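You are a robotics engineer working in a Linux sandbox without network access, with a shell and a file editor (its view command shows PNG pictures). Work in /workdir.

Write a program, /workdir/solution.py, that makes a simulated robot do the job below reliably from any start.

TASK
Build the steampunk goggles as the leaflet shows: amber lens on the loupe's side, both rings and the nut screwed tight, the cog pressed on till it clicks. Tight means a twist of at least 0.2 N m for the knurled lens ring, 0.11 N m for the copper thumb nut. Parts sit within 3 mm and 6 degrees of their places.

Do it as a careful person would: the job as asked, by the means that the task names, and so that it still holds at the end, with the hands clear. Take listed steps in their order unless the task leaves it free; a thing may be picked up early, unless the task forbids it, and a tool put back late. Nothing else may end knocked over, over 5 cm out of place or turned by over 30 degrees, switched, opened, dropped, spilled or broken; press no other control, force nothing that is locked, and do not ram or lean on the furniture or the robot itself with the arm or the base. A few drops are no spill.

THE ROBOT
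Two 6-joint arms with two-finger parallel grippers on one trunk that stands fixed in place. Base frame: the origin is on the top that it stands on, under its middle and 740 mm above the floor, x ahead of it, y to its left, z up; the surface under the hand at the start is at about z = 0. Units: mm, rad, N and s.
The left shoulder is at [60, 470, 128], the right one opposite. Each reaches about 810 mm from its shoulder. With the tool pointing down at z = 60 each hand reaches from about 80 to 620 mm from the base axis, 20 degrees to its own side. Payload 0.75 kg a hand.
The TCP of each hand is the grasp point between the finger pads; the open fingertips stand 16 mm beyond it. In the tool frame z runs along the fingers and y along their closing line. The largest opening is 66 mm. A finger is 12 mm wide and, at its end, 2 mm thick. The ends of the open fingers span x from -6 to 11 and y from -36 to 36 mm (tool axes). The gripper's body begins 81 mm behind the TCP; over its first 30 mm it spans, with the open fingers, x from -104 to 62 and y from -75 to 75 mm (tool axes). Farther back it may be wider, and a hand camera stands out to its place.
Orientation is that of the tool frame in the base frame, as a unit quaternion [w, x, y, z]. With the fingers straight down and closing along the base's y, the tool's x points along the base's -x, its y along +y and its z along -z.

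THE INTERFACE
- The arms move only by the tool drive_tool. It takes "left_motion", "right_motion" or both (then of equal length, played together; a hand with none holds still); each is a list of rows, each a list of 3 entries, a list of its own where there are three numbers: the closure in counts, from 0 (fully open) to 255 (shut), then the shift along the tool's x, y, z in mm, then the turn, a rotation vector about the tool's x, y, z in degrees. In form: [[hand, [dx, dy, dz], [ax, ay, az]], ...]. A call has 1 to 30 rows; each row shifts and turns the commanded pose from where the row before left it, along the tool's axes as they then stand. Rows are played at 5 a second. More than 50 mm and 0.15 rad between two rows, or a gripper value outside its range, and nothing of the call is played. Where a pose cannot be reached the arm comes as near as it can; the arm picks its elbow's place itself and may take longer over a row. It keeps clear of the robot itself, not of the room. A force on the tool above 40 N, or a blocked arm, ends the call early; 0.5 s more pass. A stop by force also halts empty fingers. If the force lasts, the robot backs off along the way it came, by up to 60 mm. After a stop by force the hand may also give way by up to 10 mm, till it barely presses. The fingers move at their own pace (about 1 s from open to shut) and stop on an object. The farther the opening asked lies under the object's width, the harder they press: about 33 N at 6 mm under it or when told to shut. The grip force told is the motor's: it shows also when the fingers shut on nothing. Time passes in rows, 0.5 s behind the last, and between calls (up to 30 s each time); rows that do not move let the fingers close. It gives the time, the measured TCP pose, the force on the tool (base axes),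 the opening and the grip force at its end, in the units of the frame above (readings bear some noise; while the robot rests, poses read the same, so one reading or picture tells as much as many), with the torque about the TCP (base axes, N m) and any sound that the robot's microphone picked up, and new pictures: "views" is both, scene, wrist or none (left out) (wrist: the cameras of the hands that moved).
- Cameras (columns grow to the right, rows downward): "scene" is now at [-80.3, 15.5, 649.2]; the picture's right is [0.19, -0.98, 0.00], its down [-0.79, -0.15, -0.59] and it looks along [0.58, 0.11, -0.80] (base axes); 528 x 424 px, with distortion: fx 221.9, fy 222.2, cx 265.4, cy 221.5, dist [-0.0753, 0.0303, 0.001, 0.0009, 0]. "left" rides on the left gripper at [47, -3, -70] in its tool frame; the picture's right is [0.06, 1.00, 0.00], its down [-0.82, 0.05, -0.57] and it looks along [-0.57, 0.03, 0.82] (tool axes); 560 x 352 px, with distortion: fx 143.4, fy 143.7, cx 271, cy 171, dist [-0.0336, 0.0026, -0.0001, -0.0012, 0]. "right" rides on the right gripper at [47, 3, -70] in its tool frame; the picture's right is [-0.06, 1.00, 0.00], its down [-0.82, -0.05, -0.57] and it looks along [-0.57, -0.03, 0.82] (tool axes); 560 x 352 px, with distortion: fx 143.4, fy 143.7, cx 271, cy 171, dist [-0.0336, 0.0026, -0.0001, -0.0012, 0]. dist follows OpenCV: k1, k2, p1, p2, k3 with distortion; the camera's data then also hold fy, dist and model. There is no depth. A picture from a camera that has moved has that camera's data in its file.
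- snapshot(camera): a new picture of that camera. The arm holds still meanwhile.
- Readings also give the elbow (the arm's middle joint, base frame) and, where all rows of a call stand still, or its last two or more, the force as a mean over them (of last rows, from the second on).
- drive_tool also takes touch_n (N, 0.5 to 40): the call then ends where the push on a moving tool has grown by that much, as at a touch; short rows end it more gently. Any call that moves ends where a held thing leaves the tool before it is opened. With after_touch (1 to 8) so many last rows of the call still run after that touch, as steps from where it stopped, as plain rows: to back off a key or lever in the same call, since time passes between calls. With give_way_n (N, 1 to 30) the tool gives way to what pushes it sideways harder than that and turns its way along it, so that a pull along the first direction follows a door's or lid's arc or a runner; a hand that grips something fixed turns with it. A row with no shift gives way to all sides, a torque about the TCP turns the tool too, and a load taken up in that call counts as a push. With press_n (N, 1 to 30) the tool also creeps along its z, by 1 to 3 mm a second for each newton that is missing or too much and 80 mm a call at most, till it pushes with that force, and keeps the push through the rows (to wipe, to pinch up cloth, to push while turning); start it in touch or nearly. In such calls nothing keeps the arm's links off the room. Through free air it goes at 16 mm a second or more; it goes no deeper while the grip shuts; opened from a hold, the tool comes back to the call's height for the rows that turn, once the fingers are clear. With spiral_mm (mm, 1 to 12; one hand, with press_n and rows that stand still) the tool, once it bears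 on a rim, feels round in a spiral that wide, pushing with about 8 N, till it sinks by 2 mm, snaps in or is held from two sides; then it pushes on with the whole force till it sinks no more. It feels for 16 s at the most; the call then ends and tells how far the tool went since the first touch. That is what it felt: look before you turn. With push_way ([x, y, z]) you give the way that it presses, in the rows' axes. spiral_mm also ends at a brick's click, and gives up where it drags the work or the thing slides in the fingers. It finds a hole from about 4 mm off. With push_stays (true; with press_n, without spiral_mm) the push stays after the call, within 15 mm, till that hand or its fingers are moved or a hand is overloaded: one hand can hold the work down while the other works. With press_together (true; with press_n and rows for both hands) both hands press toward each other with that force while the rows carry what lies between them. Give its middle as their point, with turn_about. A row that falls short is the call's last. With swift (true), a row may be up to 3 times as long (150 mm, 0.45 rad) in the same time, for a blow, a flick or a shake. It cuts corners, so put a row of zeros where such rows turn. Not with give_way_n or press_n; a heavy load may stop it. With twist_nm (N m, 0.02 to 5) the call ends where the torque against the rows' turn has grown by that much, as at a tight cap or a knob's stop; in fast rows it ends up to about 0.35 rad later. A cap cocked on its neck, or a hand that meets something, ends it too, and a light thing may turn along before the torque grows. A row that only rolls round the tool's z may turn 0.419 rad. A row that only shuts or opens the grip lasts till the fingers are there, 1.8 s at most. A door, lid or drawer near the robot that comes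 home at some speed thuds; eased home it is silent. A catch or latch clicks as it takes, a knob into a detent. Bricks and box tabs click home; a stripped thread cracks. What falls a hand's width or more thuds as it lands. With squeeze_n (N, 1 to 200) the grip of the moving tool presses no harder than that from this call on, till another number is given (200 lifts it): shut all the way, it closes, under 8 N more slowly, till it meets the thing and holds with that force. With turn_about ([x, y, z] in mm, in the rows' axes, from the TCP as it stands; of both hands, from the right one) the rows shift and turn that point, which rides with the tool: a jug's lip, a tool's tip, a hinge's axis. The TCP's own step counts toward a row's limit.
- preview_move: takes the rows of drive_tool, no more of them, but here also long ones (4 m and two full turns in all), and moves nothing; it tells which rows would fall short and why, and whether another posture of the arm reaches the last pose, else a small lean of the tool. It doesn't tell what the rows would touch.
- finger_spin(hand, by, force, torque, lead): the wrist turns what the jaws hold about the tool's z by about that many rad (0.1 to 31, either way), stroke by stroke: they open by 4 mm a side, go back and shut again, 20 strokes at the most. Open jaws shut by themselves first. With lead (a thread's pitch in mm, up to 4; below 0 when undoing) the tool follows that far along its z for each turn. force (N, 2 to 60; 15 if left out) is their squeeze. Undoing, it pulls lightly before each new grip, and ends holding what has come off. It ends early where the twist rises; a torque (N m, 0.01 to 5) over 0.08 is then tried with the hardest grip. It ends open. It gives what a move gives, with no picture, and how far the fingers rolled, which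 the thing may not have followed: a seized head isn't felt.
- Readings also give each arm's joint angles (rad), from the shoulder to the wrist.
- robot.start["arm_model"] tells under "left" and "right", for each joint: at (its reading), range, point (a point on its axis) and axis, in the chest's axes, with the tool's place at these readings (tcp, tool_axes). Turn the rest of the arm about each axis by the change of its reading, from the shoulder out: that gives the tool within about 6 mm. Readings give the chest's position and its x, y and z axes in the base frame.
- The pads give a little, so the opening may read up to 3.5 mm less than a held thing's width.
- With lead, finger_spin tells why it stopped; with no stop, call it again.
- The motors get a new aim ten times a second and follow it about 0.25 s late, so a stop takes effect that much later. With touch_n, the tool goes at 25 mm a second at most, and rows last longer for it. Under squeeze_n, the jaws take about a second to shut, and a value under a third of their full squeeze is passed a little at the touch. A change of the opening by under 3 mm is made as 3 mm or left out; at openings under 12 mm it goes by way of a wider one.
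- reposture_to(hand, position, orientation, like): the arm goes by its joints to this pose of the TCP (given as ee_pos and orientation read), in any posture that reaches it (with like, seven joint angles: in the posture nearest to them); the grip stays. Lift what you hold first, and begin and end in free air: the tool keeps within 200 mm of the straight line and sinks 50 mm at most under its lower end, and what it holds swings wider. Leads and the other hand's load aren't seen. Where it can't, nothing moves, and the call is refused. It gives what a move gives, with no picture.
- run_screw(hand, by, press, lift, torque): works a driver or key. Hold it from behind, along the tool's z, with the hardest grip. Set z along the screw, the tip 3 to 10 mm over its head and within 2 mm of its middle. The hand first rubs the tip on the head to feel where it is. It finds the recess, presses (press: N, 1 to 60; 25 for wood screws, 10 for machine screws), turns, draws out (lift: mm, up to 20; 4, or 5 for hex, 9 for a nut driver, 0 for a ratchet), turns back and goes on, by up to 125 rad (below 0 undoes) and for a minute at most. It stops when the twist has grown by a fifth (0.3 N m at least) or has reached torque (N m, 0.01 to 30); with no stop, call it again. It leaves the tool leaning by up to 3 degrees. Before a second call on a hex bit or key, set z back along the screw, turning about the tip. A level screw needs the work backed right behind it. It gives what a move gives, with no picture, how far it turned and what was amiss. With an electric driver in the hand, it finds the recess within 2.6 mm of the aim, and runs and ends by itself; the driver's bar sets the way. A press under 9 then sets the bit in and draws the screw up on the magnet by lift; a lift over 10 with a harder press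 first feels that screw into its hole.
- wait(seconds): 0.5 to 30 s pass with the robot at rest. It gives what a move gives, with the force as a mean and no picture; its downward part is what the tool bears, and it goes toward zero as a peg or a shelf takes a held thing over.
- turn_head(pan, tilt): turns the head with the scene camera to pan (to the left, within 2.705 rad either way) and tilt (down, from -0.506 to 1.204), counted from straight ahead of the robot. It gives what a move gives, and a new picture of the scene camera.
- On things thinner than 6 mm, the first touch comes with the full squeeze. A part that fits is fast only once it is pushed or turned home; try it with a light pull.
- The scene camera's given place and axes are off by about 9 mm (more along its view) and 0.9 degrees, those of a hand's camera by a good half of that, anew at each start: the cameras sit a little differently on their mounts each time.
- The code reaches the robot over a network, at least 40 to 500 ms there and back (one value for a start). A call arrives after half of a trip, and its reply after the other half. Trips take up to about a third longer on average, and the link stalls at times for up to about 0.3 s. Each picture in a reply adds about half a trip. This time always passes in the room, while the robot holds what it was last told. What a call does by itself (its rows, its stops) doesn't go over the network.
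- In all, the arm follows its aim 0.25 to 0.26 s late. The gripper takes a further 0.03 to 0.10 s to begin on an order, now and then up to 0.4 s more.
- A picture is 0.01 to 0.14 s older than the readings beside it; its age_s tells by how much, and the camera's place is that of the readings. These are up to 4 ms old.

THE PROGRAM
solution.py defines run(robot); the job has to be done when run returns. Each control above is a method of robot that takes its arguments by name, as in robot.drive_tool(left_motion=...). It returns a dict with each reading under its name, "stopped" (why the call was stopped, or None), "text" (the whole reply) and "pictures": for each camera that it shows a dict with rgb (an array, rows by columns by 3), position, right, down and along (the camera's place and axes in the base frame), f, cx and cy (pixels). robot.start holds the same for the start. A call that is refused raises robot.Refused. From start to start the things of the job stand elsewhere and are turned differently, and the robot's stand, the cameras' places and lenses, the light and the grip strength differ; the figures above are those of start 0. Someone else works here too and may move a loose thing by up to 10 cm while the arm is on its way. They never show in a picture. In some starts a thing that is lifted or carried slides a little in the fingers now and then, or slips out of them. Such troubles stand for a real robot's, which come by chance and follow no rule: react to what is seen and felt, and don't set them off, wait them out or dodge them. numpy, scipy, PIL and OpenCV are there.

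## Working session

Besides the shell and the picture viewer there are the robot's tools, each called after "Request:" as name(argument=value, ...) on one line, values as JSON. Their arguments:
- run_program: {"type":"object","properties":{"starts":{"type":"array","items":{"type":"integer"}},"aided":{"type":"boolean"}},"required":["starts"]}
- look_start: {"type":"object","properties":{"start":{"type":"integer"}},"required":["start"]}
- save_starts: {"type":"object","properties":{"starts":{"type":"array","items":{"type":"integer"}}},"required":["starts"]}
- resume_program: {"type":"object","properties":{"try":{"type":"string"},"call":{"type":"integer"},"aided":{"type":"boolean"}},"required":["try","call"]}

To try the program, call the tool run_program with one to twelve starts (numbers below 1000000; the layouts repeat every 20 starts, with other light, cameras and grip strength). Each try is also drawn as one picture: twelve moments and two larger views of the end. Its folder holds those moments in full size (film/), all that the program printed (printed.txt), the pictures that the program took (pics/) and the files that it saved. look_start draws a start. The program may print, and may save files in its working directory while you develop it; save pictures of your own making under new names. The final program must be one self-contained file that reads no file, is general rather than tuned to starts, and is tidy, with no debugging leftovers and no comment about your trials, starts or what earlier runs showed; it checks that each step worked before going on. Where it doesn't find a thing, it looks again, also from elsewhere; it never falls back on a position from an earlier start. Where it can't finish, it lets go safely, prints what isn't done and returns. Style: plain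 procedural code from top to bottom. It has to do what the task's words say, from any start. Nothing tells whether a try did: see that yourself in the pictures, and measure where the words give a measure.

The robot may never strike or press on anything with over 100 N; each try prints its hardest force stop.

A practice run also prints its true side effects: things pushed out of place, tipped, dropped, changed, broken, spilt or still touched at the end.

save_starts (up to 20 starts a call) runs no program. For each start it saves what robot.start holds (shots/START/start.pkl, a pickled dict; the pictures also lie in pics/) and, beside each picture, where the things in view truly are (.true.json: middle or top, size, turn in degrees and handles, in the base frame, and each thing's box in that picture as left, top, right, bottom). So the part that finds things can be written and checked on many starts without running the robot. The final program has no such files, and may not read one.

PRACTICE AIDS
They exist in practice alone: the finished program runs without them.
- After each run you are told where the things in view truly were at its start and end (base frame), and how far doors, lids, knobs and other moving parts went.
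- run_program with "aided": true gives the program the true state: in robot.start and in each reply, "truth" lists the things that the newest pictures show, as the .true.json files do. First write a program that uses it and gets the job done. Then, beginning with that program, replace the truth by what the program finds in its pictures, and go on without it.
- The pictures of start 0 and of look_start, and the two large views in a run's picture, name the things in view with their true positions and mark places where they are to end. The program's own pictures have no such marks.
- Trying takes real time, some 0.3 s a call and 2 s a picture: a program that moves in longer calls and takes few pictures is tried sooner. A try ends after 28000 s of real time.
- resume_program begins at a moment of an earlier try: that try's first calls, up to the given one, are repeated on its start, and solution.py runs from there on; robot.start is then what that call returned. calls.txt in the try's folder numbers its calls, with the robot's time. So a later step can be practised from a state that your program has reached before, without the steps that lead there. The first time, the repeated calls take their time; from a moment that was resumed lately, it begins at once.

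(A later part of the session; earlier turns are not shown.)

```bash
cd /workdir && cat src/e_shapes.py src/f_room.py
```

```text
# ---------------------------------------------------------------- the kit
# A part's frame has its origin in the middle of its underside. The loupe's is at its eye, with x toward the glass.
# The goggle frame's y runs along the straps, and the post stands at +x, -y.

CUP_Y, POST, PEG = 40.0, np.array([22.0, -82.0]), np.array([15.0, 0.0])
LEDGE_TOP, NECK_TOP, BRACKET_TOP, POST_TOP, BOSS_TOP, PEG_TOP = 26.5, 31.3, 14.0, 55.0, 31.0, 38.5
LOUPE_LENGTH = norm(POST - [0, -CUP_Y])
LOUPE_YAW = np.arctan2(-CUP_Y - POST[1], -POST[0])


def turned_part(radius, low, high, bore=0.0, x=0.0):
    """Edges and tube of a cylinder, with or without a bore."""
    edges = [circle(radius, low, x), circle(radius, high, x)] + [circle(bore, z, x) for z in (low, high) if bore]
    return edges, [(x, 0, radius, bore, low, high)]


def joined(*pieces, strong=10.0):
    return make_shape(sum((edges for edges, _ in pieces), []), sum((tubes for _, tubes in pieces), []), strong)


def moved(shape, T):
    """Edges and tubes of a shape that stands upright at T."""
    edges = np.column_stack([apply(T, shape.edges[:, :3]), shape.edges[:, 3:6] @ T[:3, :3].T, shape.edges[:, 6:]])
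    return [edges], [(*apply(T, [x, y, 0])[:2], outer, inner, low + T[2, 3], high + T[2, 3])
                     for x, y, outer, inner, low, high in shape.tubes]


def bare_frame():
    edges, tubes = [circle(5.5, BOSS_TOP, *PEG), circle(2.5, POST_TOP, *POST)], []
    for side in (1, -1):
        edges += [circle(r, z, 0, side * CUP_Y) for r, z in ((22, NECK_TOP), (19, LEDGE_TOP), (27, 25))]
        edges += [rectangle(13.3, 9.3, 6, 2.0, (-0.7, -0.5, 0)) + np.r_[0, side * 111.8, np.zeros(7)]]
        edges += [straight((x, side * 68, 2.5), (x, side * 101, 2.5), 3) for x in (10, -10)]
        tubes += [(0, side * CUP_Y, 24.5, 22, LEDGE_TOP, NECK_TOP), (0, side * CUP_Y, 27, 19, 0, 25)]
    bracket = shift(*POST, BRACKET_TOP) @ turn(z=LOUPE_YAW)
    edges += [straight(*apply(bracket, [[-4, y, 0], [20, y, 0]])) for y in (7, -7)]
    return edges, tubes + [(*POST, 2.1, 0, BRACKET_TOP, 47), (*POST, 2.5, 0, 47, POST_TOP), (*PEG, 5.5, 0, 26.1, BOSS_TOP)]


def kind(shape, radius, height, hold, rest=0.0, entry=0.0, pitch=0.0, middle=0.0):
    """radius, hold: where the fingers take it; over its seat, it meets the frame at entry and is let go at rest."""
    return SimpleNamespace(shape=shape, radius=radius, height=height, hold=hold, rest=rest, entry=entry, pitch=pitch,
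                           middle=middle)


STEM = [straight((7, -2.2, 5.5), (32, -2.2, 5.5)), straight((32, 2.2, 5.5), (7, 2.2, 5.5))], []
COG = [circle(10.8, 2), circle(7, 3), circle(7, 9.5)], [(0, 0, 7, -1, 2.7, 7.7)]
KINDS = {
    "frame": kind(joined(bare_frame(), strong=15.0), 27, POST_TOP, 15.0),
    "lens": kind(joined(turned_part(21, 0, 8.5)), 21, 8.5, 6.5, 2.5, 5.0),
    "ring": kind(joined(turned_part(28.2, 0, 14.4), ([circle(18, 14.4)], [])), 29, 14, 8.0, 3.0, 8.0, 2.0),
    "spacer": kind(joined(turned_part(6.9, 0, 26.3, 3.2)), 7, 26, 19.0, 0.0, 41.0),
    "loupe": kind(joined(turned_part(6.5, 0, 8, 2.75), turned_part(15, 0, 8, 12.5, LOUPE_LENGTH), STEM), 6.5, 8, 5.5, 0.0, 15.0, middle=28.0),
    "nut": kind(joined(turned_part(10.5, 4.3, 14.3, 2.9), turned_part(6, 0, 4.3, 2.9)), 11, 14, 8.5, 4.0, 7.0, 0.8),
    "cog": kind(joined(COG), 7, 14, 7.5, 3.0, 7.5),
}
# In the leaflet's order: name, kind, and the part's place on the frame.
STEPS = (
    ("frame", "frame", np.eye(4)),
    ("amber lens", "lens", shift(0, -CUP_Y, LEDGE_TOP)),
    ("green lens", "lens", shift(0, CUP_Y, LEDGE_TOP)),
    ("first ring", "ring", shift(0, -CUP_Y, 24)),
    ("second ring", "ring", shift(0, CUP_Y, 24)),
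    ("spacer", "spacer", shift(*POST, BRACKET_TOP)),
    ("loupe", "loupe", shift(*POST, BRACKET_TOP + 26) @ turn(z=LOUPE_YAW)),
    ("nut", "nut", shift(*POST, BRACKET_TOP + 34)),
    ("cog", "cog", shift(*PEG, BOSS_TOP)),
)


def new_parts():
    """pose: in the base frame while the part is loose; fitted: its pose on the frame once it is there."""
    return {name: SimpleNamespace(name=name, kind=key, seat=seat, pose=None, fitted=None, fast=False, **vars(KINDS[key]))
            for name, key, seat in STEPS}


def mark_fitted(part, where):
    """Notes that a part is on the frame, or no longer is, and redraws the frame's outline."""
    part.fitted = where
    S.frame.shape = joined(bare_frame(), *(moved(p.shape, p.fitted) for p in S.parts.values() if p.fitted is not None),
                           strong=15.0)


def spread(across, up, tilt, yaw):
    return np.diag(np.array([across, across, up, tilt, tilt, yaw]) ** 2)


def refit(shape, T, views, covariance, guesses=150, refined=3):
    """Best pose of a shape near T, and how much of its outline the pictures bear out."""
    cameras = [inv(view.pose) @ T for view in views]
    found = locate(views, shape, lambda x: [camera @ twist(x) for camera in cameras], covariance, guesses, refined)
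    return T @ twist(found.x), found.quality


# ---------------------------------------------------------------- room for the hand, and the choice of a grasp

PINS = ((70, -180), (70, -240), (0, -190))  # on the board
LEAFLET_HALF, LEAFLET_DEPTH, LEAFLET_TOP = 210.0, 96.0, 265.0
BEST_SITE = (230.0, 22.0)  # where both arms reach the frame most easily
TOPPLED = 0.9  # a part that is tilted more has to be stood up
BITE = 3.5  # how far the fingertips reach past the point where they hold a part
BODY = np.array([(x, y, z) for x, y, near in ((-104, 0, -90), (-104, 25, -90), (-104, -25, -90), (62, 22, -58), (62, -22, -58),
                                              (30, 75, -81), (30, -75, -81), (-30, 75, -81), (-30, -75, -81), (0, 75, -60),
                                              (0, -75, -60), (-60, 0, -81), (62, 0, -58)) for z in (near, -125)])


def finger_points(width):
    return np.array([(x, side * (width / 2 + y), FINGERTIP - h) for side in (1, -1) for h in (0, 8, 16, 28, 42, 58)
                     for x in (-3.5 - 0.35 * h, 3, 9.5 + 0.2 * h) for y in (0, 2.5 + 0.42 * h)])


def columns(part, T):
    """Upright cylinders (x, y, radius, top) that cover a part at T."""
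    if part.kind == "frame":
        pieces = [(x, y, outer, high) for x, y, outer, _, _, high in part.shape.tubes] + [(*PEG, 1.5, PEG_TOP)]
        pieces += [(0, y, 14, 6) for y in (-110, -92, -74, 74, 92, 110)] + [(8, 0, 13, 17), (18, -75, 11, BRACKET_TOP)]
    elif part.kind == "loupe":
        pieces = [(0, 0, 6.5, 8), (13, 0, 4, 6), (24, 0, 4, 6), (LOUPE_LENGTH, 0, 15, 8)]
    else:
        outer = 11 if part.kind == "cog" else part.radius
        return np.array([[*apply(T, [0, 0, z])[:2], outer, apply(T, [0, 0, z])[2] + outer * np.sin(lean(T))]
                         for z in (0, part.height)])
    return np.array([[*apply(T, [x, y, top])[:2], radius, apply(T, [x, y, top])[2]] for x, y, radius, top in pieces])


def loose_parts():
    return [part for part in S.parts.values() if part.pose is not None and part.fitted is None]


def obstacles(*but):
    """Cylinders over the board's pins and all that lies about."""
    pins = [(*apply(S.board, [*pin, 0])[:2], 3, 21) for pin in PINS]
    return np.vstack([pins] + [columns(part, part.pose) for part in loose_parts() if not any(part is p for p in but)])


def off_things(points, things, upward=1.0):
    """Least distance from points to upright cylinders; distances upward count so many times."""
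    beside = norm(points[:, None, :2] - things[:, :2], axis=2) - things[:, 2]
    return np.maximum(beside, upward * (points[:, 2:] - things[:, 3])).min()


def off_ground(points, upward=1.0):
    beside = (abs(apply(inv(S.board), points)[:, :2]) - BOARD_HALF).max(1)
    return min(upward * points[:, 2].min(), np.maximum(beside, upward * (points[:, 2] - BOARD_TOP)).min())


def off_fixtures(points):
    """Least distance from points to the leaflet, the camera's pole and the arms' feet."""
    x, y, z = abs(apply(inv(S.leaflet), points)).T
    return min(np.maximum(y - LEAFLET_HALF, x - LEAFLET_DEPTH * (1 - z / LEAFLET_TOP)).min() - 5,
               norm(points[:, :2], axis=1).min() - 50, norm(abs(points[:, :2]) - [60, 470], axis=1).min() - 95)


def gap(these, those):
    """Least distance across between two sets of cylinders."""
    return (norm(these[:, None, :2] - those[:, :2], axis=2) - these[:, 2:3] - those[:, 2]).min()


def strain(hand, T, width, things):
    """How awkward it is to have the hand at T: 0 at best, infinite where it cannot be."""
    q = joints_for(hand, T)
    if not allowed(q):
        return np.inf
    body, fingers = apply(T, BODY), apply(T, finger_points(width))
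    room = min(off_things(fingers, things, 3.0), off_ground(fingers, 3.0), off_things(body, things) - 5,
               off_ground(body) - 5, off_fixtures(np.vstack([body, fingers])))
    if room < 1.5:
        return np.inf
    stretch = 0.3 * max(1.5 - q[2], 0) + 3 * max(0.85 - q[2], 0) + 15 * max(q[0] - JOINT_HIGH[0] + 0.04, 0)
    return 0.03 * max(9 - room, 0) ** 2 + 2 * lean(T) + stretch + 0.1 * q[5] ** 2 + max(abs(q[3]) - 0.6, 0)


def wide(part):
    """Opening with which the fingers go round a part."""
    return min(OPEN, 2 * part.radius + 16)


def grasp(point, spin, pitch=0.0, pad=2.0):
    """Tool pose, in a part's frame, that holds it at a point."""
    return shift(*point) @ turn(z=spin) @ turn(y=pitch) @ hand_down([0, 0, FINGERTIP - BITE]) @ shift(-pad)


def tilt(T):
    return np.arccos(np.clip(T[2, 2], -1, 1))


def grasps(part, T):
    """Ways to take a part at T, each with what speaks against it. A toppled part has its y axis level."""
    if part.kind == "frame":
        taken = [p.seat[1, 3] for p in S.parts.values() if p.kind == "ring" and p.fitted is not None and not p.fast]
        return [(grasp([0, y, part.hold], spin + skew, pitch), abs(skew) + 2 * abs(pitch))
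                for y in (CUP_Y, -CUP_Y) if y not in taken
                for spin in (np.pi / 2, -np.pi / 2) for skew in (-0.3, 0, 0.3) for pitch in (-0.25, 0, 0.25)]
    if tilt(T) > TOPPLED:
        return [(grasp([0, 0, part.hold + 1], spin, side * (pitch - tilt(T))), 0) for spin, side in ((0, 1), (np.pi, -1))
                for pitch in (0, 0.3, 0.5, 0.62, 0.72)]
    spins = np.radians(np.arange(0, 360, 15))
    if part.kind == "loupe":
        spins = spins[abs(np.cos(spins)) > 0.8]
    return [(grasp([0, 0, part.hold + 5 * abs(pitch)], spin, pitch), 2 * abs(pitch) + 6 * pitch ** 2) for spin in spins
            for pitch in (0, -0.2, 0.2, -0.4, 0.4, -0.6, 0.6)]


def route(hand, A, B, carried):
    """Poses through which the hand gets from A to B clear of the fixtures, turning on the way, first or last; or None."""
    points = np.vstack([BODY, [0, 0, FINGERTIP], carried])

    def clear(a, b):
        qa, qb = joints_for(hand, a), joints_for(hand, b)
        between = [pose(true_pose(hand, qa + t * (qb - qa))[:3, :3], a[:3, 3] + t * (b[:3, 3] - a[:3, 3]))
                   for t in np.arange(1, 8) / 8]
        return all(allowed(joints_for(hand, T), 0.02) and off_fixtures(apply(T, points)) > 0 for T in between)
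    middle = shift(*(A[:3, 3] + B[:3, 3]) / 2)
    for through in ([], [pose(A[:3, :3], B[:3, 3])], [pose(B[:3, :3], A[:3, 3])],
                    [middle @ pose(A[:3, :3]), middle @ pose(B[:3, :3])]):
        poses = [A] + through + [B]
        if all(reachable(hand, T) for T in through) and all(map(clear, poses, poses[1:])):
            return poses[1:]
    return None


def extent(part, held):
    """Points on a held part's rim, in the tool frame."""
    return apply(held, part.shape.edges[::7, :3])


def plan(part, targets):
    """The easiest way to take a part and bring it to one of the targets (pose, what speaks against it), or None."""
    things, best, lift = obstacles(part), SimpleNamespace(cost=np.inf), shift(z=45)
    ways = [(cost + strain(hand, part.pose @ hold, wide(part), things), hand, hold)
            for hand in HANDS for hold, cost in grasps(part, part.pose)]
    for cost, hand, hold in sorted(ways, key=lambda way: way[0]):
        for target, more in targets:
            if cost + more < best.cost - 0.1:
                total = cost + more + strain(hand, target @ hold, 2 * part.radius + 6, things)
                if total < best.cost and route(hand, lift @ part.pose @ hold, lift @ target @ hold, extent(part, inv(hold))):
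                    best = SimpleNamespace(cost=total, part=part, hand=hand, hold=hold, target=target, seat=None)
    return best if best.cost < np.inf else None


def spun(T, part):
    """All poses in which a part sits as at T."""
    return [T @ turn(z=spin) for spin in np.radians(np.arange(0, 360, 360 if part.kind == "loupe" else 20))]


def travel_height(a, b, reach):
    """Height that clears all within reach of the way from a to b."""
    things = obstacles(*(arm.holding for arm in S.arm.values()))
    span = (b - a)[:2]
    along = np.clip((things[:, :2] - a[:2]) @ span / max(span @ span, 1e-6), 0, 1)
    near = norm(things[:, :2] - a[:2] - along[:, None] * span, axis=1) < things[:, 2] + reach
    return max(things[near, 3].max(initial=0), 30 if norm(span) > 60 else MAT_TOP) + 14


# ---------------------------------------------------------------- where to work, and where to put things aside

def on_strap(site, hand, height):
    """Pose of a hand that leans outward with its fingertips on the end of the frame's strap on its own side."""
    return (site @ shift(0, SIDE[hand] * 110, 3 + height) @ turn(x=-SIDE[hand] * 0.65) @ hand_down([0, 0, FINGERTIP])
            @ shift(-2.5))


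def in_the_way(part, T, site):
    """Whether a part at T would hinder the frame at a site, or a hand that holds it down there."""
    own = columns(part, T)
    if gap(own, columns(S.frame, site)) < max(7, 20 - part.radius):
        return True
    points = np.vstack([apply(on_strap(site, hand, 0), np.vstack([BODY, finger_points(0)])) for hand in HANDS])
    return part.kind not in ("lens", "ring") and off_things(points, own) < 6


def hindrances(site):
    return [part for part in loose_parts() if part is not S.frame and in_the_way(part, part.pose, site)]


def site_strain(site):
    """How awkward it is for both hands to work on the frame at a site."""
    pins, footprint = obstacles(*S.parts.values()), columns(S.frame, site)
    if gap(footprint, pins) < 6 or (abs(apply(inv(S.board), footprint[:, :3])[:, :2]) > BOARD_HALF - 15).any():
        return np.inf
    total = 2.0 * len(hindrances(site)) + 0.4 * np.ptp(ground(apply(site, [[20, 0, 0], [-20, 0, 0]])))
    total += (norm(site[:2, 3] - BEST_SITE) / 55) ** 2
    for hand, point in (("left", (0, CUP_Y)), ("left", (0, -CUP_Y)), ("right", (0, -CUP_Y)), ("right", POST), ("right", PEG)):
        total += strain(hand, hand_down(apply(site, [*point, 50]), -SIDE[hand]), 0, pins)
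    return total + sum(strain(hand, on_strap(site, hand, 2), 0, pins) for hand in HANDS)


def sites():
    return [shift(x, y, ground(np.array([x, y]))) @ turn(z=yaw)
            for x in range(215, 295, 13) for y in range(-20, 61, 16) for yaw in (-0.25, 0, 0.25)]


def spots(part, tilts):
    """Free, level places for a part at the given tilts, from which the hand on its seat's side can take it on."""
    hand, things, found = HANDS[int(part.seat[1, 3] <= 0)], obstacles(part), []
    size = 35 if part.kind == "loupe" else part.radius
    for x in range(140, 420, 30):
        for y in range(-320, 321, 40):
            rim = circle(size + 6, 0, x, y)[:, :3]
            if np.ptp(ground(rim)) > 0 or gap(np.array([[x, y, size]]), things) < 25 or off_fixtures(rim) < 10:
                continue
            onward = None
            for yaw in np.arange(8) * np.pi / 4:
                T = [rested(part, shift(x, y) @ turn(z=yaw) @ turn(y=angle) @ shift(-part.middle, 0, -part.height / 2))
                     for angle in tilts]
                if onward is None or tilts[0] > TOPPLED or part.kind == "loupe":
                    holds = [grasp([0, 0, part.hold], spin, side * max(tilts[0] - 0.62, 0))
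                             for spin, side in ((0, -1), (np.pi, 1))]
                    onward = np.inf if in_the_way(part, T[0], S.site) else min(
                        strain(hand, T[0] @ hold, wide(part), things) for hold in holds)
                remote = norm(np.subtract((x, y), S.site[:2, 3])) / 200 + 0.5 * (ground(rim)[0] == 0)
                found += [(target, onward + remote + 2 * abs(angle - tilts[0])) for target, angle in zip(T, tilts)]
    return sorted((spot for spot in found if spot[1] < np.inf), key=lambda spot: spot[1])


def way_aside(part):
    """A way to a free place, at which a toppled part is stood up if that can be done at once."""
    if tilt(part.pose) <= TOPPLED:
        return plan(part, spots(part, [0]))
    return plan(part, spots(part, [0, 0.12, 0.22])) or plan(part, spots(part, [np.pi / 2, np.pi / 2 + 0.1]))


def way_to_site():
    """Chooses the work site. Gives a way to bring the frame there, or None if it may stay."""
    S.site = S.frame.pose
    stay = site_strain(S.site) - (6 if any(part.fitted is not None for part in S.parts.values()) else 1.5)
    if stay < 2:
        return None
    way = plan(S.frame, sorted((site for site in ((T, site_strain(T)) for T in sites()) if site[1] < stay),
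                               key=lambda site: site[1]))
    if way:
        S.site = way.target
    elif stay == np.inf:
        raise Trouble("the frame cannot be brought to where both hands reach it")
    return way


def way_to_seat(part):
    """A way to the part's seat if there is an easy one, else to a place from which there will be."""
    way = None
    if tilt(part.pose) < (0.2 if part.kind == "cog" else TOPPLED):
        way = plan(part, [(S.frame.pose @ shift(z=part.rest + 0.5) @ T, 0) for T in spun(part.seat, part)])
    if way is None or way.cost > 4:
        other = way_aside(part)
        if other and (way is None or other.cost + 0.5 < way.cost):
            return other
    if way:
        way.seat = shift(z=-part.rest - 0.5) @ inv(S.frame.pose) @ way.target
    return way


def next_way(part):
    """The next thing to carry so that a part gets onto the frame or can be fastened there; None if all is ready."""
    way = way_to_site()
    hindering = hindrances(S.site)
    if hindering:
        part, way = hindering[0], way_aside(hindering[0])
    elif way or part.fitted is not None:
        return way
    else:
        way = way_to_seat(part)
    neighbours = sorted((p for p in loose_parts() if p is not part and p is not S.frame),
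                        key=lambda p: gap(columns(p, p.pose), columns(part, part.pose)))
    for neighbour in neighbours[:1]:
        if way is None and gap(columns(neighbour, neighbour.pose), columns(part, part.pose)) < 40:
            way = way_aside(neighbour)
    if way is None:
        raise Trouble(f"no hand can take the {part.name} where it lies")
    return way
```

```bash
cd /workdir && cat src/g_find.py src/z_run.py
```

```text
# ---------------------------------------------------------------- finding things

CELL = 2.0
GRID = np.stack(np.meshgrid(np.arange(0, 600, CELL), np.arange(-520, 520, CELL), indexing="ij"), axis=-1)
# Tints (see tint) with their spreads.
AMBER, GREEN = ((0.42, -1.03, -0.51), (0.15, 0.25, 0.35)), ((-0.86, -0.33, -0.32), (0.3, 0.2, 0.35))
BRASS, BROWN = ((0.15, -0.6, -0.45), (0.15, 0.25, 0.55)), ((0.3, -0.15, -1.3), (0.2, 0.35, 0.45))
BLACK, COPPER = ((0.08, 0.09, -1.6), (0.2, 0.2, 0.45)), ((0.54, -0.34, -0.96), (0.13, 0.15, 0.3))
SILVER, GLASS = ((-0.07, 0.2, -0.15), (0.1, 0.1, 0.25)), ((-0.09, 0.08, -0.6), (0.1, 0.1, 0.25))
# The parts from above, in the order of the search: tints, discs (x, y, outer and inner radius), headings to try.
LOOKS = (
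    ("frame", (BROWN, BRASS), [(0, 40, 27, 19), (0, -40, 27, 19)] + [(0, y, 10, 0) for y in (-110, -92, -74, 0, 74, 92, 110)], 72),
    ("amber lens", (AMBER,), [(0, 0, 20, 0)], 1),
    ("green lens", (GREEN,), [(0, 0, 20, 0)], 1),
    ("first ring", (BRASS,), [(0, 0, 28, 18)], 1),
    ("second ring", (BRASS,), [(0, 0, 28, 18)], 1),
    ("nut", (COPPER,), [(0, 0, 10, 0)], 1),
    ("loupe", (SILVER, GLASS), [(19, 0, 15, 0), (-28, 0, 6, 0), (-15, 0, 3, 0), (-8, 0, 3, 0), (0, 0, 3, 0)], 36),
    ("spacer", (BLACK,), [(0, 0, 7, 0)], 1),
    ("cog", (SILVER,), [(0, 0, 10, 0)], 1),
)


def ground(points):
    """Height of the table, board or mat under points."""
    local = abs((points[..., :2] - S.board[:2, 3]) @ S.board[:2, :2])
    return np.where((local < MAT_HALF).all(-1), MAT_TOP, np.where((local < BOARD_HALF).all(-1), BOARD_TOP, 0.0))


def colours(view, points):
    """Colours that a picture shows at points of the base frame, and how sharply it shows them (0: not at all)."""
    local = apply(inv(view.pose), points)
    pixels, far = project(view, local), norm(local, axis=-1)
    seen = (sample(view.clear, pixels, cv2.INTER_NEAREST) > 0) & (norm(local[..., :2], axis=-1) < 2.4 * local[..., 2])
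    return sample(view.rgb, pixels), seen * (view.pose[2, 3] - points[..., 2]) / far * np.minimum(view.fx / far, 0.7) ** 2


def wood(view):
    """Colour of the board in a picture, by which its other colours are judged."""
    points = apply(S.board, [(x, y, BOARD_TOP) for x in range(-90, 91, 10) for y in range(-300, 301, 10)
                             if abs(x) > 60 or abs(y) > 135])
    rgb, weight = colours(view, points[None])
    if (weight > 0).sum() > 40:
        S.wood[view.hand] = np.percentile(rgb[weight > 0], 60, axis=0)
    return S.wood[view.hand]


def tint(rgb, board):
    """Redness, blueness and brightness against the board's, as logarithms."""
    r, g, b = np.moveaxis(np.log((rgb + 8) / (board + 8)), -1, 0)
    return np.stack([r - g, b - g, g], axis=-1)


def top_view(views):
    """The tint a little over the ground on which most pictures agree."""
    points = np.dstack([GRID, ground(GRID) + 6])
    tints, weights = zip(*((tint(rgb, wood(view)).astype(np.float16), weight.astype(np.float32))
                           for view in views for rgb, weight in [colours(view, points)]))
    tints, weights = np.array(tints), np.array(weights)
    top = np.zeros(tints.shape[1:], np.float32)
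    for channel in range(3):
        order = np.argsort(tints[..., channel], axis=0)
        total = np.cumsum(np.take_along_axis(weights, order, 0), axis=0)
        middle = np.take_along_axis(order, (total < total[-1] / 2).sum(0)[None], 0)
        top[..., channel] = np.take_along_axis(tints[..., channel], middle, 0)[0]
    return top


def likeness(top, *tints):
    """How much each cell looks like one of the tints, each given as mean and spread."""
    return np.max([np.exp(-0.5 * (((top - mean) / doubt) ** 2).sum(-1)) for mean, doubt in tints], axis=0)


def find_leaflet(top):
    """Notes where the leaflet stands, from its white foot. Gives the cells that it hides."""
    white = (top[..., 1] > 0.12) & (top[..., 2] > -0.45) & (apply(inv(S.board), np.dstack([GRID, top[..., 0]]))[..., 0] > 115)
    _, labels, sizes, _ = cv2.connectedComponentsWithStats(cv2.morphologyEx(white.astype(np.uint8), cv2.MORPH_OPEN, np.ones((3, 3))))
    cells = np.argwhere(labels == 1 + sizes[1:, 4].argmax())
    points = GRID[tuple(cells.T)]

    def foot(yaw):
        local = points @ turn(z=yaw)[:2, :2]
        return local[local[:, 0] < np.percentile(local[:, 0], 0.5) + 8]
    yaw = max(np.arange(-0.4, 0.4, 0.01), key=lambda a: len(foot(a)))
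    S.leaflet = turn(z=yaw) @ shift(foot(yaw)[:, 0].min() + LEAFLET_DEPTH, np.percentile(foot(yaw)[:, 1], [1, 99]).mean())
    return cv2.fillConvexPoly(np.zeros(white.shape, np.uint8), cv2.convexHull(cells[:, ::-1].astype(np.int32)), 1) > 0


def stamp(discs, yaw):
    """Filter that answers to discs (x, y, outer radius, inner radius) which stand out from what is round them."""
    half = int((max(np.hypot(x, y) + outer for x, y, outer, _ in discs) + 12) / CELL)
    cells = CELL * np.moveaxis(np.mgrid[-half:half + 1, -half:half + 1], 0, -1) @ turn(z=yaw)[:2, :2]
    away = [norm(cells - [x, y], axis=-1) for x, y, _, _ in discs]
    inside = np.any([(d <= outer) & (d >= inner) for d, (_, _, outer, inner) in zip(away, discs)], axis=0)
    beyond = np.min([d - outer for d, (_, _, outer, _) in zip(away, discs)], axis=0)
    around = (beyond > 5) & (beyond < 12)
    return (inside / inside.sum() - around / around.sum()).astype(np.float32)


def coloured(like, discs, T):
    """How much more the discs at T have of a likeness than what is round them."""
    return float(sample(cv2.filter2D(like.astype(np.float32), -1, stamp(discs, heading(T))),
                        (T[None, None, 1::-1, 3] - GRID[0, 0, ::-1]) / CELL)[0, 0])


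def candidates(like, free, discs, yaws, count):
    """The places where a map of likeness fits the discs best."""
    like = np.where(free, like, np.median(like)).astype(np.float32)
    answers = np.array([cv2.filter2D(like, -1, stamp(discs, yaw)) for yaw in np.arange(yaws) * 2 * np.pi / yaws])
    best, found = answers.max(axis=0) * free, []
    for _ in range(count):
        cell = np.unravel_index(best.argmax(), best.shape)
        found.append(shift(*GRID[cell]) @ turn(z=answers[:, cell[0], cell[1]].argmax() * 2 * np.pi / yaws))
        best[norm(GRID - GRID[cell], axis=-1) < 25] = -1
    return found


def rested(part, T):
    """The pose T, raised or lowered till the part touches the ground."""
    points = apply(T, np.vstack([part.shape.edges[:, :3], [0, 0, 0], [0, 0, part.height]]))
    return shift(z=(ground(points) - points[:, 2]).max()) @ T


def postures(part, T):
    """The ways in which a part may lie with its middle near T: upright, over the board's edge, toppled or overturned."""
    turns = [np.eye(4)]
    if part.kind in ("spacer", "nut", "cog"):
        turns += [turn(z=yaw) @ turn(y=np.pi / 2) for yaw in np.arange(6 if part.kind == "spacer" else 12) * np.pi / 6]
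    if part.kind in ("ring", "nut", "cog"):
        turns.append(turn(y=np.pi))
    local = apply(inv(S.board), T[:3, 3])
    for axis in (0, 1):
        if part.kind != "frame" and abs(abs(local[axis]) - BOARD_HALF[axis]) < max(part.radius, part.middle) + 8:
            across = T[:3, :3].T @ np.cross(UP, S.board[:3, axis] * np.sign(local[axis]))
            turns += [turn(*across * angle) for angle in (0.14, 0.26, 0.4, 0.58)]
    return [rested(part, T @ turned @ shift(-part.middle, 0, -part.height / 2)) for turned in turns]


def examine(part, T, views):
    """The pose of a part near T that the closest pictures bear out best, and how well."""
    views = sorted(views, key=lambda view: -colours(view, T[None, None, :3, 3] + [0, 0, 15])[1][0, 0])[:6]
    jitter = np.array([T @ twist(x) @ inv(T) for x in S.random.normal(size=(120, 6)) * [4, 4, 0, 0, 0, 0.07]])
    trials, found = [], []
    for posture in postures(part, T):
        poses = jitter @ posture
        score = sum(evidence(view, inv(view.pose) @ poses, outline(part.shape, apply(inv(posture), view.pose[:3, 3])),
                             False, part.shape.strong) for view in views)
        trials.append((score.max(), poses[score.argmax()]))
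    for _, start in sorted(trials, key=lambda trial: -trial[0])[:4]:
        T, quality = refit(part.shape, start, views, spread(1.5, 1, 0.01 if part.kind == "frame" else 0.05, 0.05), 60, 2)
        afloat = abs(rested(part, T)[2, 3] - T[2, 3])
        found.append((quality - 0.03 * np.clip(afloat - 2, 0, 4) - 0.03 * tilt(T), T))
    quality, T = max(found, key=lambda trial: trial[0])
    if part.kind == "nut" and lean(T) > 1:
        T = max((T, T @ shift(z=18.6) @ turn(y=np.pi)), key=lambda way: redness(views, apply(way, circle(3, 2)[:, :3])))
    return T, quality


def redness(views, points):
    return sum((tint(rgb, 0)[..., 0] * weight).sum() for rgb, weight in (colours(view, points[None]) for view in views))


def levelled(part, T):
    """T, made upright if it nearly is so on level ground; a toppled part is given a level y axis."""
    if tilt(T) > TOPPLED and part.kind != "loupe":
        return shift(*T[:3, 3]) @ turn(z=np.arctan2(T[1, 2], T[0, 2])) @ turn(y=tilt(T))
    flat = rested(part, shift(*apply(T, [part.middle, 0, part.height / 2])) @ turn(z=heading(T)) @ shift(-part.middle))
    rim = apply(flat, part.shape.edges[:, :3])
    doubt = 0.25 if np.ptp(ground(rim)) == 0 else 0.07
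    return flat if tilt(T) < doubt and abs(flat[2, 3] - T[2, 3]) < 2.5 else T


def find_parts(views):
    """Looks in the pictures for the leaflet, the frame and all parts that are not on it or in a hand."""
    top = top_view(views)
    free = ~find_leaflet(top) & (norm(GRID, axis=-1) > 80) & (norm(abs(GRID) - [60, 470], axis=-1) > 95)
    steep = np.sqrt(sum((slope ** 2).sum(-1) for slope in slopes(top, 0.8)))
    busy, mat = steep / (steep + 0.08), ground(GRID) == MAT_TOP
    bare = mat * likeness(top, (np.median(top[mat], axis=0), (0.08, 0.08, 0.17)))
    for name, tints, discs, yaws in LOOKS:
        part = S.parts[name]
        if part.fitted is not None or any(arm.holding is part for arm in S.arm.values()):
            continue
        part.pose, best = None, 0.42
        like = likeness(top, *tints) * (1 - bare)
        places = candidates(like, free, discs, yaws, 3) + candidates(like + 2 * busy * (1 - bare), free, discs, yaws, 2)
        for k, place in enumerate(places):
            if all(norm(place - other) > 4 for other in places[:k]):
                for T in [place, place @ turn(z=np.pi)][:1 + (part is S.frame)]:
                    T, quality = examine(part, T, [view for view in views if view.hand])
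                    merit = quality + 0.4 * coloured(like, discs, T @ shift(part.middle, 0, part.height / 2))
                    say('   ', name, T[:3, 3], round(quality, 2), round(merit - quality, 2))  # DEBUG
                    if merit > best:
                        part.pose, best = levelled(part, T), merit
        if part.pose is not None:
            for x, y, radius, _ in columns(part, part.pose):
                free &= norm(GRID - [x, y], axis=-1) > radius + 4


# ---------------------------------------------------------------- the job

JOB = (("fit", "amber lens"), ("fit", "green lens"), ("fit", "first ring"), ("fit", "second ring"), ("screw", "second ring"),
       ("screw", "first ring"), ("fit", "spacer"), ("fit", "loupe"), ("fit", "nut"), ("screw", "nut"), ("fit", "cog"))


def undone():
    return [(action, S.parts[name]) for action, name in JOB
            if S.parts[name].fitted is None or (action == "screw" and not S.parts[name].fast)]


def search():
    """Looks over the whole table with all cameras, each time from somewhat other places."""
    S.tag = ''  # DEBUG
    views = [scene_view()]
    for hand in HANDS:
        grip(hand, OPEN)
        views += survey(hand, SURVEY_SHIFTS[S.surveys % len(SURVEY_SHIFTS)])
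        park(hand)
    S.surveys += 1
    find_parts(views)
    say('FOUND', {p.name[:3]: p.pose if p.pose is None else (*p.pose[:3, 3].round().astype(int).tolist(), int(np.degrees(tilt(p.pose)))) for p in S.parts.values() if p.fitted is None})  # DEBUG


def clear_hands():
    """Puts back what a hand still holds and takes both hands out of the way."""
    for hand in HANDS:
        arm = S.arm[hand]
        if arm.holding and opening(hand) > 2 * arm.holding.radius - 5:
            set_down(hand, arm.holding.pose)
        elif arm.pressing:
            release_frame(hand)
        elif tool(hand)[2, 3] < 110:
            let_go(hand, opening(hand) + 8)
        arm.holding = None
    for hand in HANDS:
        park(hand)


def work():
    """Does the next thing toward the first step that is not done."""
    action, part = undone()[0]
    for needed in (S.frame, part):
        if needed.pose is None:
            raise Trouble(f"the {needed.name} is not found")
    way = next_way(part)
    if way:
        carry(way)
    else:
        fasten(part)


def run(robot):
    S.parts = new_parts()
    S.frame = S.parts["frame"]
    begin(robot)
    troubles, sure = 0, False
    for _ in range(50):
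        if not undone() or troubles > 10:
            break
        try:
            if not sure:
                clear_hands()
                search()
                sure = True
            work()
        except (Trouble, robot.Refused) as trouble:
            print(f"Looking again: {trouble}.")
            say('TROUBLE', trouble)  # DEBUG
            troubles, sure = troubles + 1, False
    clear_hands()
    print("Not done: " + ", ".join(f"{action} the {part.name}" for action, part in undone()) if undone()
          else "The goggles are built.")
```

```bash
cd /workdir && cat src/h_handle.py
```

```text
# ---------------------------------------------------------------- taking and placing

def travel(hand, T):
    """Goes to T over whatever is in the way."""
    arm, here, other = S.arm[hand], tool(hand), HANDS[hand == "left"]
    if abs(tool(other)[1, 3]) < 400 and not S.arm[other].pressing:
        park(other)
    carried = extent(arm.holding, arm.held) if arm.holding else np.zeros((0, 3))
    points = np.vstack([carried, finger_points(opening(hand))])
    offsets = np.vstack([points @ here[:3, :3].T, points @ T[:3, :3].T])
    height = travel_height(here[:3, 3], T[:3, 3], norm(offsets[:, :2], axis=1).max() + 10) - offsets[:, 2].min() + 2
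    start, end = (shift(z=max(height - P[2, 3], 0)) @ P for P in (here, T))
    if here[2, 3] < height - 3:
        move(hand, start)
    for through in route(hand, start, end, carried) or [end]:
        move(hand, through)
    if T[2, 3] < height - 3:
        move(hand, T)


def look(hand):
    """A picture from where the empty hand is, which also keeps the arm's calibration fresh."""
    view = snapshot(hand)
    sight(view)
    return view


def aside(hand, T):
    """A pose near T from which the camera sees past the fingers, or else T."""
    things = obstacles(S.arm[hand].holding)
    for x, y in ((-38, 0), (-25, 25), (-25, -25), (0, 35), (0, -35), (25, 0)):
        if strain(hand, T @ shift(x, y), opening(hand), things) < np.inf:
            return T @ shift(x, y)
    return T


def check_held(hand):
    part = S.arm[hand].holding
    if opening(hand) < 2 * part.radius - 5:
        raise Trouble(f"the {part.name} has slipped out of the fingers")


def see_held(hand, view):
    """Measures how the part lies in the fingers, and masks it in the picture."""
    check_held(hand)
    arm = S.arm[hand]
    part, camera, pads = arm.holding, inv(mount(hand)), shift(2, 0, FINGERTIP - BITE)
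    still, slid = (locate([view], part.shape, lambda x: [camera @ pads @ twist(x) @ inv(pads) @ arm.gripped],
                          np.diag(np.square(doubt)))
                   for doubt in ([1.2, 0.3, 0.15, 0.01, 0.02, 0.03], [3, 0.3, 3, 0.01, 0.2, 0.1]))
    found = slid if slid.quality > still.quality + 0.08 else still
    arm.held = pads @ twist(found.x) @ inv(pads) @ arm.gripped
    if found is slid:
        arm.gripped = arm.held
    say(' held', part.name, arm.held[:3, 3], found.x * DEG, np.array([still.quality, slid.quality]))  # DEBUG
    pixels = project(view, apply(camera @ arm.held, part.shape.edges[:, :3]))
    cover(view, cv2.convexHull(pixels.clip(-2000, 2000).astype(np.float32))[:, 0], 3)


def see_frame(hand):
    """Measures the frame's pose anew, and that of a part in the hand."""
    view = snapshot(hand)
    if S.arm[hand].holding:
        see_held(hand, view)
    expected = shift(*S.frame.pose[:2, 3], ground(S.frame.pose[:3, 3])) @ turn(z=heading(S.frame.pose))
    best, least = None, 0.22
    for scale in (0.6, 2, 5):
        T, quality = refit(S.frame.shape, expected, [view], spread(1.2 * scale, 0.8, 0.005, 0.014 * scale))
        say(' frame', scale, untwist(inv(expected) @ T) * DEG, round(quality, 2))  # DEBUG
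        if quality > least:
            best, least = T, quality + 0.06
        if quality > 0.48:
            break
    if best is None:
        raise Trouble("the frame is not where it was")
    S.frame.pose = best
    return view


def take(way):
    """Looks at a part from close by and picks it up."""
    part, hand, hold, arm = way.part, way.hand, way.hold, S.arm[way.hand]
    S.tag = part.name + ' take'  # DEBUG
    above = hold @ shift(z=-(part.height - part.hold + BITE + 12))
    grip(hand, wide(part))
    travel(hand, aside(hand, shift(z=10) @ part.pose @ above))
    views = [look(hand)]
    settle(hand, part.pose @ above, 2.0, 2.0, 3)
    views.append(look(hand))
    update_view(views[0])
    doubt = spread(3, 0.8, 0.02, 0.05) if tilt(part.pose) < 0.03 else spread(2.5, 2, 0.07, 0.05)
    T, quality = refit(part.shape, part.pose, views, doubt, 300, 4)
    say(part.name, 'seen', untwist(inv(part.pose) @ T) * DEG, round(quality, 2))  # DEBUG
    if quality < (0.24 if part is S.frame else 0.3):
        raise Trouble(f"the {part.name} is not where it was")
    part.pose = levelled(part, T) if tilt(T) > TOPPLED else T
    settle(hand, part.pose @ above @ shift(z=8), 1.0)
    settle(hand, part.pose @ hold, 1.0, 0.8, 6)
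    if norm(miss(hand, part.pose @ hold)[0]) > 3.5:
        raise Trouble(f"the fingers do not get round the {part.name}")
    gripped = inv(tool(hand)) @ part.pose
    arm.held = arm.gripped = shift(y=-apply(gripped @ hold, [2, 0, FINGERTIP - BITE])[1]) @ gripped
    grip(hand, 0)
    say(' gripped', miss(hand, part.pose @ hold)[0], state(hand))  # DEBUG
    if not -3 < opening(hand) + 1.3 - 2 * part.radius < (6 if part is S.frame else 3):
        raise Trouble(f"the fingers missed the {part.name}")
    arm.holding = part
    move(hand, shift(z=16) @ tool(hand))
    see_held(hand, snapshot(hand))


def holding_at(hand, target):
    """Tool pose that brings the held part to a target."""
    return target @ inv(S.arm[hand].held)


def loosen(hand, width):
    """Takes the load off the hand and opens its fingers."""
    steer(hand, tool(hand), free=False)
    S.arm[hand].holding = None
    grip(hand, min(width, OPEN))


def let_go(hand, width):
    loosen(hand, width)
    T = tool(hand)
    settle(hand, T @ shift(z=-10), 2.0, 3.0, 2)
    move(hand, shift(z=14) @ T @ shift(z=-14))


def set_down(hand, target):
    """Puts the held part down on the board or the table."""
    part = S.arm[hand].holding
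    S.tag = part.name + ' down'  # DEBUG
    travel(hand, shift(z=14) @ holding_at(hand, target))
    see_held(hand, snapshot(hand))
    settle(hand, shift(z=5) @ holding_at(hand, target), 1.5, 2.0, 5)
    left = lower(hand, shift(z=-3) @ holding_at(hand, target), 2)  # DEBUGVAR
    say(' set down', round(left - 3, 1), state(hand))  # DEBUG
    check_held(hand)
    part.pose = levelled(part, tool(hand) @ S.arm[hand].held)
    let_go(hand, wide(part))
    if part is S.frame:
        see_frame(hand)


def put_on(hand, seat):
    """Lowers the held part onto its seat on the frame, feeling round it where it stays on the rim."""
    part = S.arm[hand].holding
    S.tag = part.name + ' put'  # DEBUG

    def at(height, offset=(0, 0)):
        return shift(*offset, height) @ holding_at(hand, S.frame.pose @ seat)
    clear = max(part.entry + 14, POST_TOP + 12 - seat[2, 3])
    travel(hand, aside(hand, at(clear)))
    see_frame(hand)
    move(hand, at(clear))
    settle(hand, at(part.entry + 7), 1.5)
    for offset in ((0, 0), (0, 0), (1.3, 0), (-1.3, 0), (0, 1.3), (0, -1.3)):
        see_frame(hand)
        settle(hand, at(part.entry + 2, offset), 0.6, 1.0, 12)
        say(' hover', miss(hand, at(part.entry + 2, offset))[0])  # DEBUG
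        left = lower(hand, at(part.rest - 1.5, offset), 4) - 1.5
        say(' lowered', round(left, 1), miss(hand, at(part.rest, offset))[0], state(hand))  # DEBUG
        check_held(hand)
        if left < min(part.entry - part.rest - 1, 2.5):
            return
        settle(hand, at(part.entry + 5), 1.5, 1.5, 4)
    raise Trouble(f"the {part.name} does not go onto its seat")


def press(hand):
    """Pushes the cog onto its peg, harder and harder, till it clicks."""
    T, out = tool(hand), []  # DEBUGVAR
    for push in range(7, 30, 3):
        clicked = "snap" in S.heard or "click" in S.heard
        if steer(hand, shift(z=tool(hand)[2, 3] - T[2, 3]) @ T, push, free=False) or clicked:
            break
        out.append(f"{push}:{S.reply[hand + '_ft_force'][2]}/{tool(hand)[2, 3] - T[2, 3]:.1f}" + ''.join(extra(S.reply)))  # DEBUG
    say(' press', *out)  # DEBUG
    if "snap" not in S.heard and "click" not in S.heard:
        raise Trouble("the cog does not click onto its peg")


def check_seated(hand, part):
    """Makes sure in a picture that a part has stayed where it was put on the frame."""
    view, expected = see_frame(hand), part.fitted
    T, quality = refit(part.shape, S.frame.pose @ expected, [view], spread(1.5, 1, 0.04, 0.04))
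    off = untwist(inv(S.frame.pose @ expected) @ T)
    say(' seated', part.name, off * DEG, round(quality, 2))  # DEBUG
    if quality < 0.15 or norm(off[:2]) > 4:
        mark_fitted(part, None)
        raise Trouble(f"the {part.name} has not stayed on its seat")


def carry(way):
    """Takes a part and brings it to its seat, or to a place on the way there."""
    part, hand = way.part, way.hand
    say('PLAN', part.name, hand, round(way.cost, 1), 'seat' if way.seat is not None else way.target[:3, 3], round(lean(way.target @ way.hold), 2))  # DEBUG
    take(way)
    if way.seat is None:
        set_down(hand, way.target)
        return
    S.heard = ""
    put_on(hand, way.seat)
    if part.kind == "cog":
        press(hand)
    mark_fitted(part, shift(z=0 if part.kind == "cog" else part.rest) @ way.seat)
    part.twists, part.turned = [], 0.0
    let_go(hand, 2 * part.radius + 8)
    check_seated(hand, part)


# ---------------------------------------------------------------- screwing

# Turn that runs freely for sure; step then, step after it, step once the twist rises (rad); growth of the twist that
# is tight at once, and that is tight when it lasts (N m).
THREADS = {"ring": (6.0, 0.8, 0.25, 0.08, 0.4, 0.3), "nut": (30.0, 1.3, 0.5, 0.1, 0.3, 0.14)}


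def hold_frame(hand):
    S.tag = 'hold'  # DEBUG
    grip(hand, 0)
    travel(hand, on_strap(S.frame.pose, hand, 30))
    settle(hand, on_strap(S.frame.pose, hand, 8), 1.5)
    S.arm[hand].pressing = True
    left = lower(hand, on_strap(S.frame.pose, hand, -5), 10)
    say('hold', round(left, 1), state(hand))  # DEBUG
    if left > 14:
        raise Trouble("something is in the way of holding the frame down")


def release_frame(hand):
    S.arm[hand].pressing = False
    steer(hand, tool(hand), free=False)
    move(hand, shift(z=40) @ tool(hand))
    park(hand)


def round_part(part, height, spin):
    """Tool pose round a part on the frame, at a height over the hold."""
    return S.frame.pose @ shift(*part.fitted[:3, 3]) @ grasp([0, 0, part.hold + height], spin, pad=0)


def stroke(hand, part, spin, last):
    """Grips a ring or the nut and turns it clockwise till the last spin or till it is tight. Gives the spin reached."""
    free_run, long, short, careful, tight, lasting = THREADS[part.kind]
    settle(hand, round_part(part, 0, spin), 0.8, 0.8, 6)
    grip(hand, 0)
    say(' regrip', miss(hand, round_part(part, 0, spin))[0], state(hand))  # DEBUG
    if abs(opening(hand) + 1.3 - 2 * part.radius) > 3:
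        raise Trouble(f"the fingers missed the {part.name}")
    grown, out = np.zeros(4), []  # DEBUGVAR
    while spin > last + 0.05 and not part.fast:
        step = min(careful if grown[-1] > 0.07 else long if part.turned + long <= free_run + 0.5 else short, spin - last)
        spin, part.turned = spin - step, part.turned + step
        T = round_part(part, 0, spin)
        early = steer(hand, shift(z=tool(hand)[2, 3] - T[2, 3]) @ T, 3, free=False)
        if early:
            raise Trouble(f"the {hand} hand was held up on the {part.name}: {early}")
        part.twists.append(roll_torque(hand))
        if len(part.twists) > 4:
            grown = np.array(part.twists[-4:]) - np.percentile(part.twists, 40)
        part.fast = grown[-1] > tight or (grown.min() > 0.09 and grown.mean() > lasting)
        out.append(f"{part.turned:.1f}:{part.twists[-1]:.2f}" + ''.join(extra(S.reply)))  # DEBUG
    say(' stroke', ' '.join(out), miss(hand, round_part(part, 0, spin))[0])  # DEBUG
    sunk = part.rest if part.fast else min(part.turned * part.pitch / (2 * np.pi), part.rest)
    mark_fitted(part, shift(z=part.rest - sunk) @ part.seat)
    return spin


def screw(hand, part):
    """Turns a ring or the nut, stroke by stroke, till it is tight."""
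    S.tag = part.name + ' screw'  # DEBUG
    middle, things = -SIDE[hand] * joints_for(hand, round_part(part, 0, 0))[5], obstacles()
    first = min(middle + np.arange(2.75, 1.5, -0.2),
                key=lambda spin: strain(hand, round_part(part, 0, spin), wide(part), things) - spin)
    grip(hand, wide(part))
    travel(hand, round_part(part, part.height + 6, first))
    for count in range(12):
        see_frame(hand)
        if part.kind == "ring" or count == 0:
            settle(hand, round_part(part, part.height, first), 1.0, 2.0)
        stroke(hand, part, first, middle - 2.75)
        if part.kind == "ring" or part.fast:
            let_go(hand, 2 * part.radius + 5)
        else:
            loosen(hand, wide(part))
        if part.fast:
            return
        grip(hand, wide(part))
        drive(hand, [np.r_[S.arm[hand].aim[:5], joints_for(hand, round_part(part, 0, first))[5]]])
    raise Trouble(f"the {part.name} does not get tight")


def at_glass(height, swing, spin):
    """Tool pose round the loupe's glass, with the loupe swung by an angle from its place."""
    return S.frame.pose @ S.parts["loupe"].seat @ turn(z=swing) @ grasp([LOUPE_LENGTH, 0, 6 + height], spin, pad=2.5)


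def see_loupe(hand, spin):
    """How far the loupe is swung from its place."""
    loupe = S.parts["loupe"]
    grip(hand, 50)
    travel(hand, at_glass(22, 0, spin))
    view = see_frame(hand)
    T, quality = refit(loupe.shape, S.frame.pose @ loupe.seat, [view], spread(0.5, 0.8, 0.01, 0.15), 400)
    swing = np.arctan2(*apply(inv(S.frame.pose @ loupe.seat) @ T, [LOUPE_LENGTH, 0, 0])[1::-1])
    say(' loupe', round(np.degrees(swing), 1), untwist(inv(S.frame.pose @ loupe.seat) @ T) * DEG, round(quality, 2))  # DEBUG
    if quality < 0.25:
        raise Trouble("the loupe is not seen over the amber lens")
    mark_fitted(loupe, loupe.seat @ turn(z=swing))
    return swing


def centre_loupe(hand):
    """Swings the loupe's glass over the amber lens if it is not there. Tells whether it had to be moved."""
    S.tag = 'loupe centre'  # DEBUG
    spin = min((0, np.pi), key=lambda way: strain(hand, at_glass(0, 0, way), 46, obstacles()))
    for count in range(4):
        swing = see_loupe(hand, spin)
        if abs(swing) < 0.04:
            return count > 0
        grip(hand, 44)
        settle(hand, at_glass(10, swing, spin), 1.0, 2.0)
        settle(hand, at_glass(0, swing, spin), 0.8, 0.8, 6)
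        grip(hand, 0)
        aim = 0.0
        for _ in range(8):
            steer(hand, at_glass(0, aim, spin), free=False)
            left = np.arctan2(*apply(inv(S.frame.pose @ S.parts["loupe"].seat) @ tool(hand), [2.5, 0, FINGERTIP])[1::-1])
            say('  swing', round(np.degrees(aim), 1), round(np.degrees(left), 1), state(hand))  # DEBUG
            if abs(left) < 0.012:
                break
            aim -= np.clip(0.7 * left, -0.03, 0.03)
        let_go(hand, 44)
    raise Trouble("the loupe does not stay over the amber lens")


def fasten(part):
    """Screws a ring or the nut tight while the other hand holds the frame down."""
    hand, helper = HANDS if part.seat[1, 3] > 0 else HANDS[::-1]
    hold_frame(helper)
    screw(hand, part)
    for _ in range(3):
        if part.kind == "nut" and centre_loupe(hand):
            part.fast = False
            screw(hand, part)
        else:
            break
    release_frame(helper)
    check_seated(hand, part)
```

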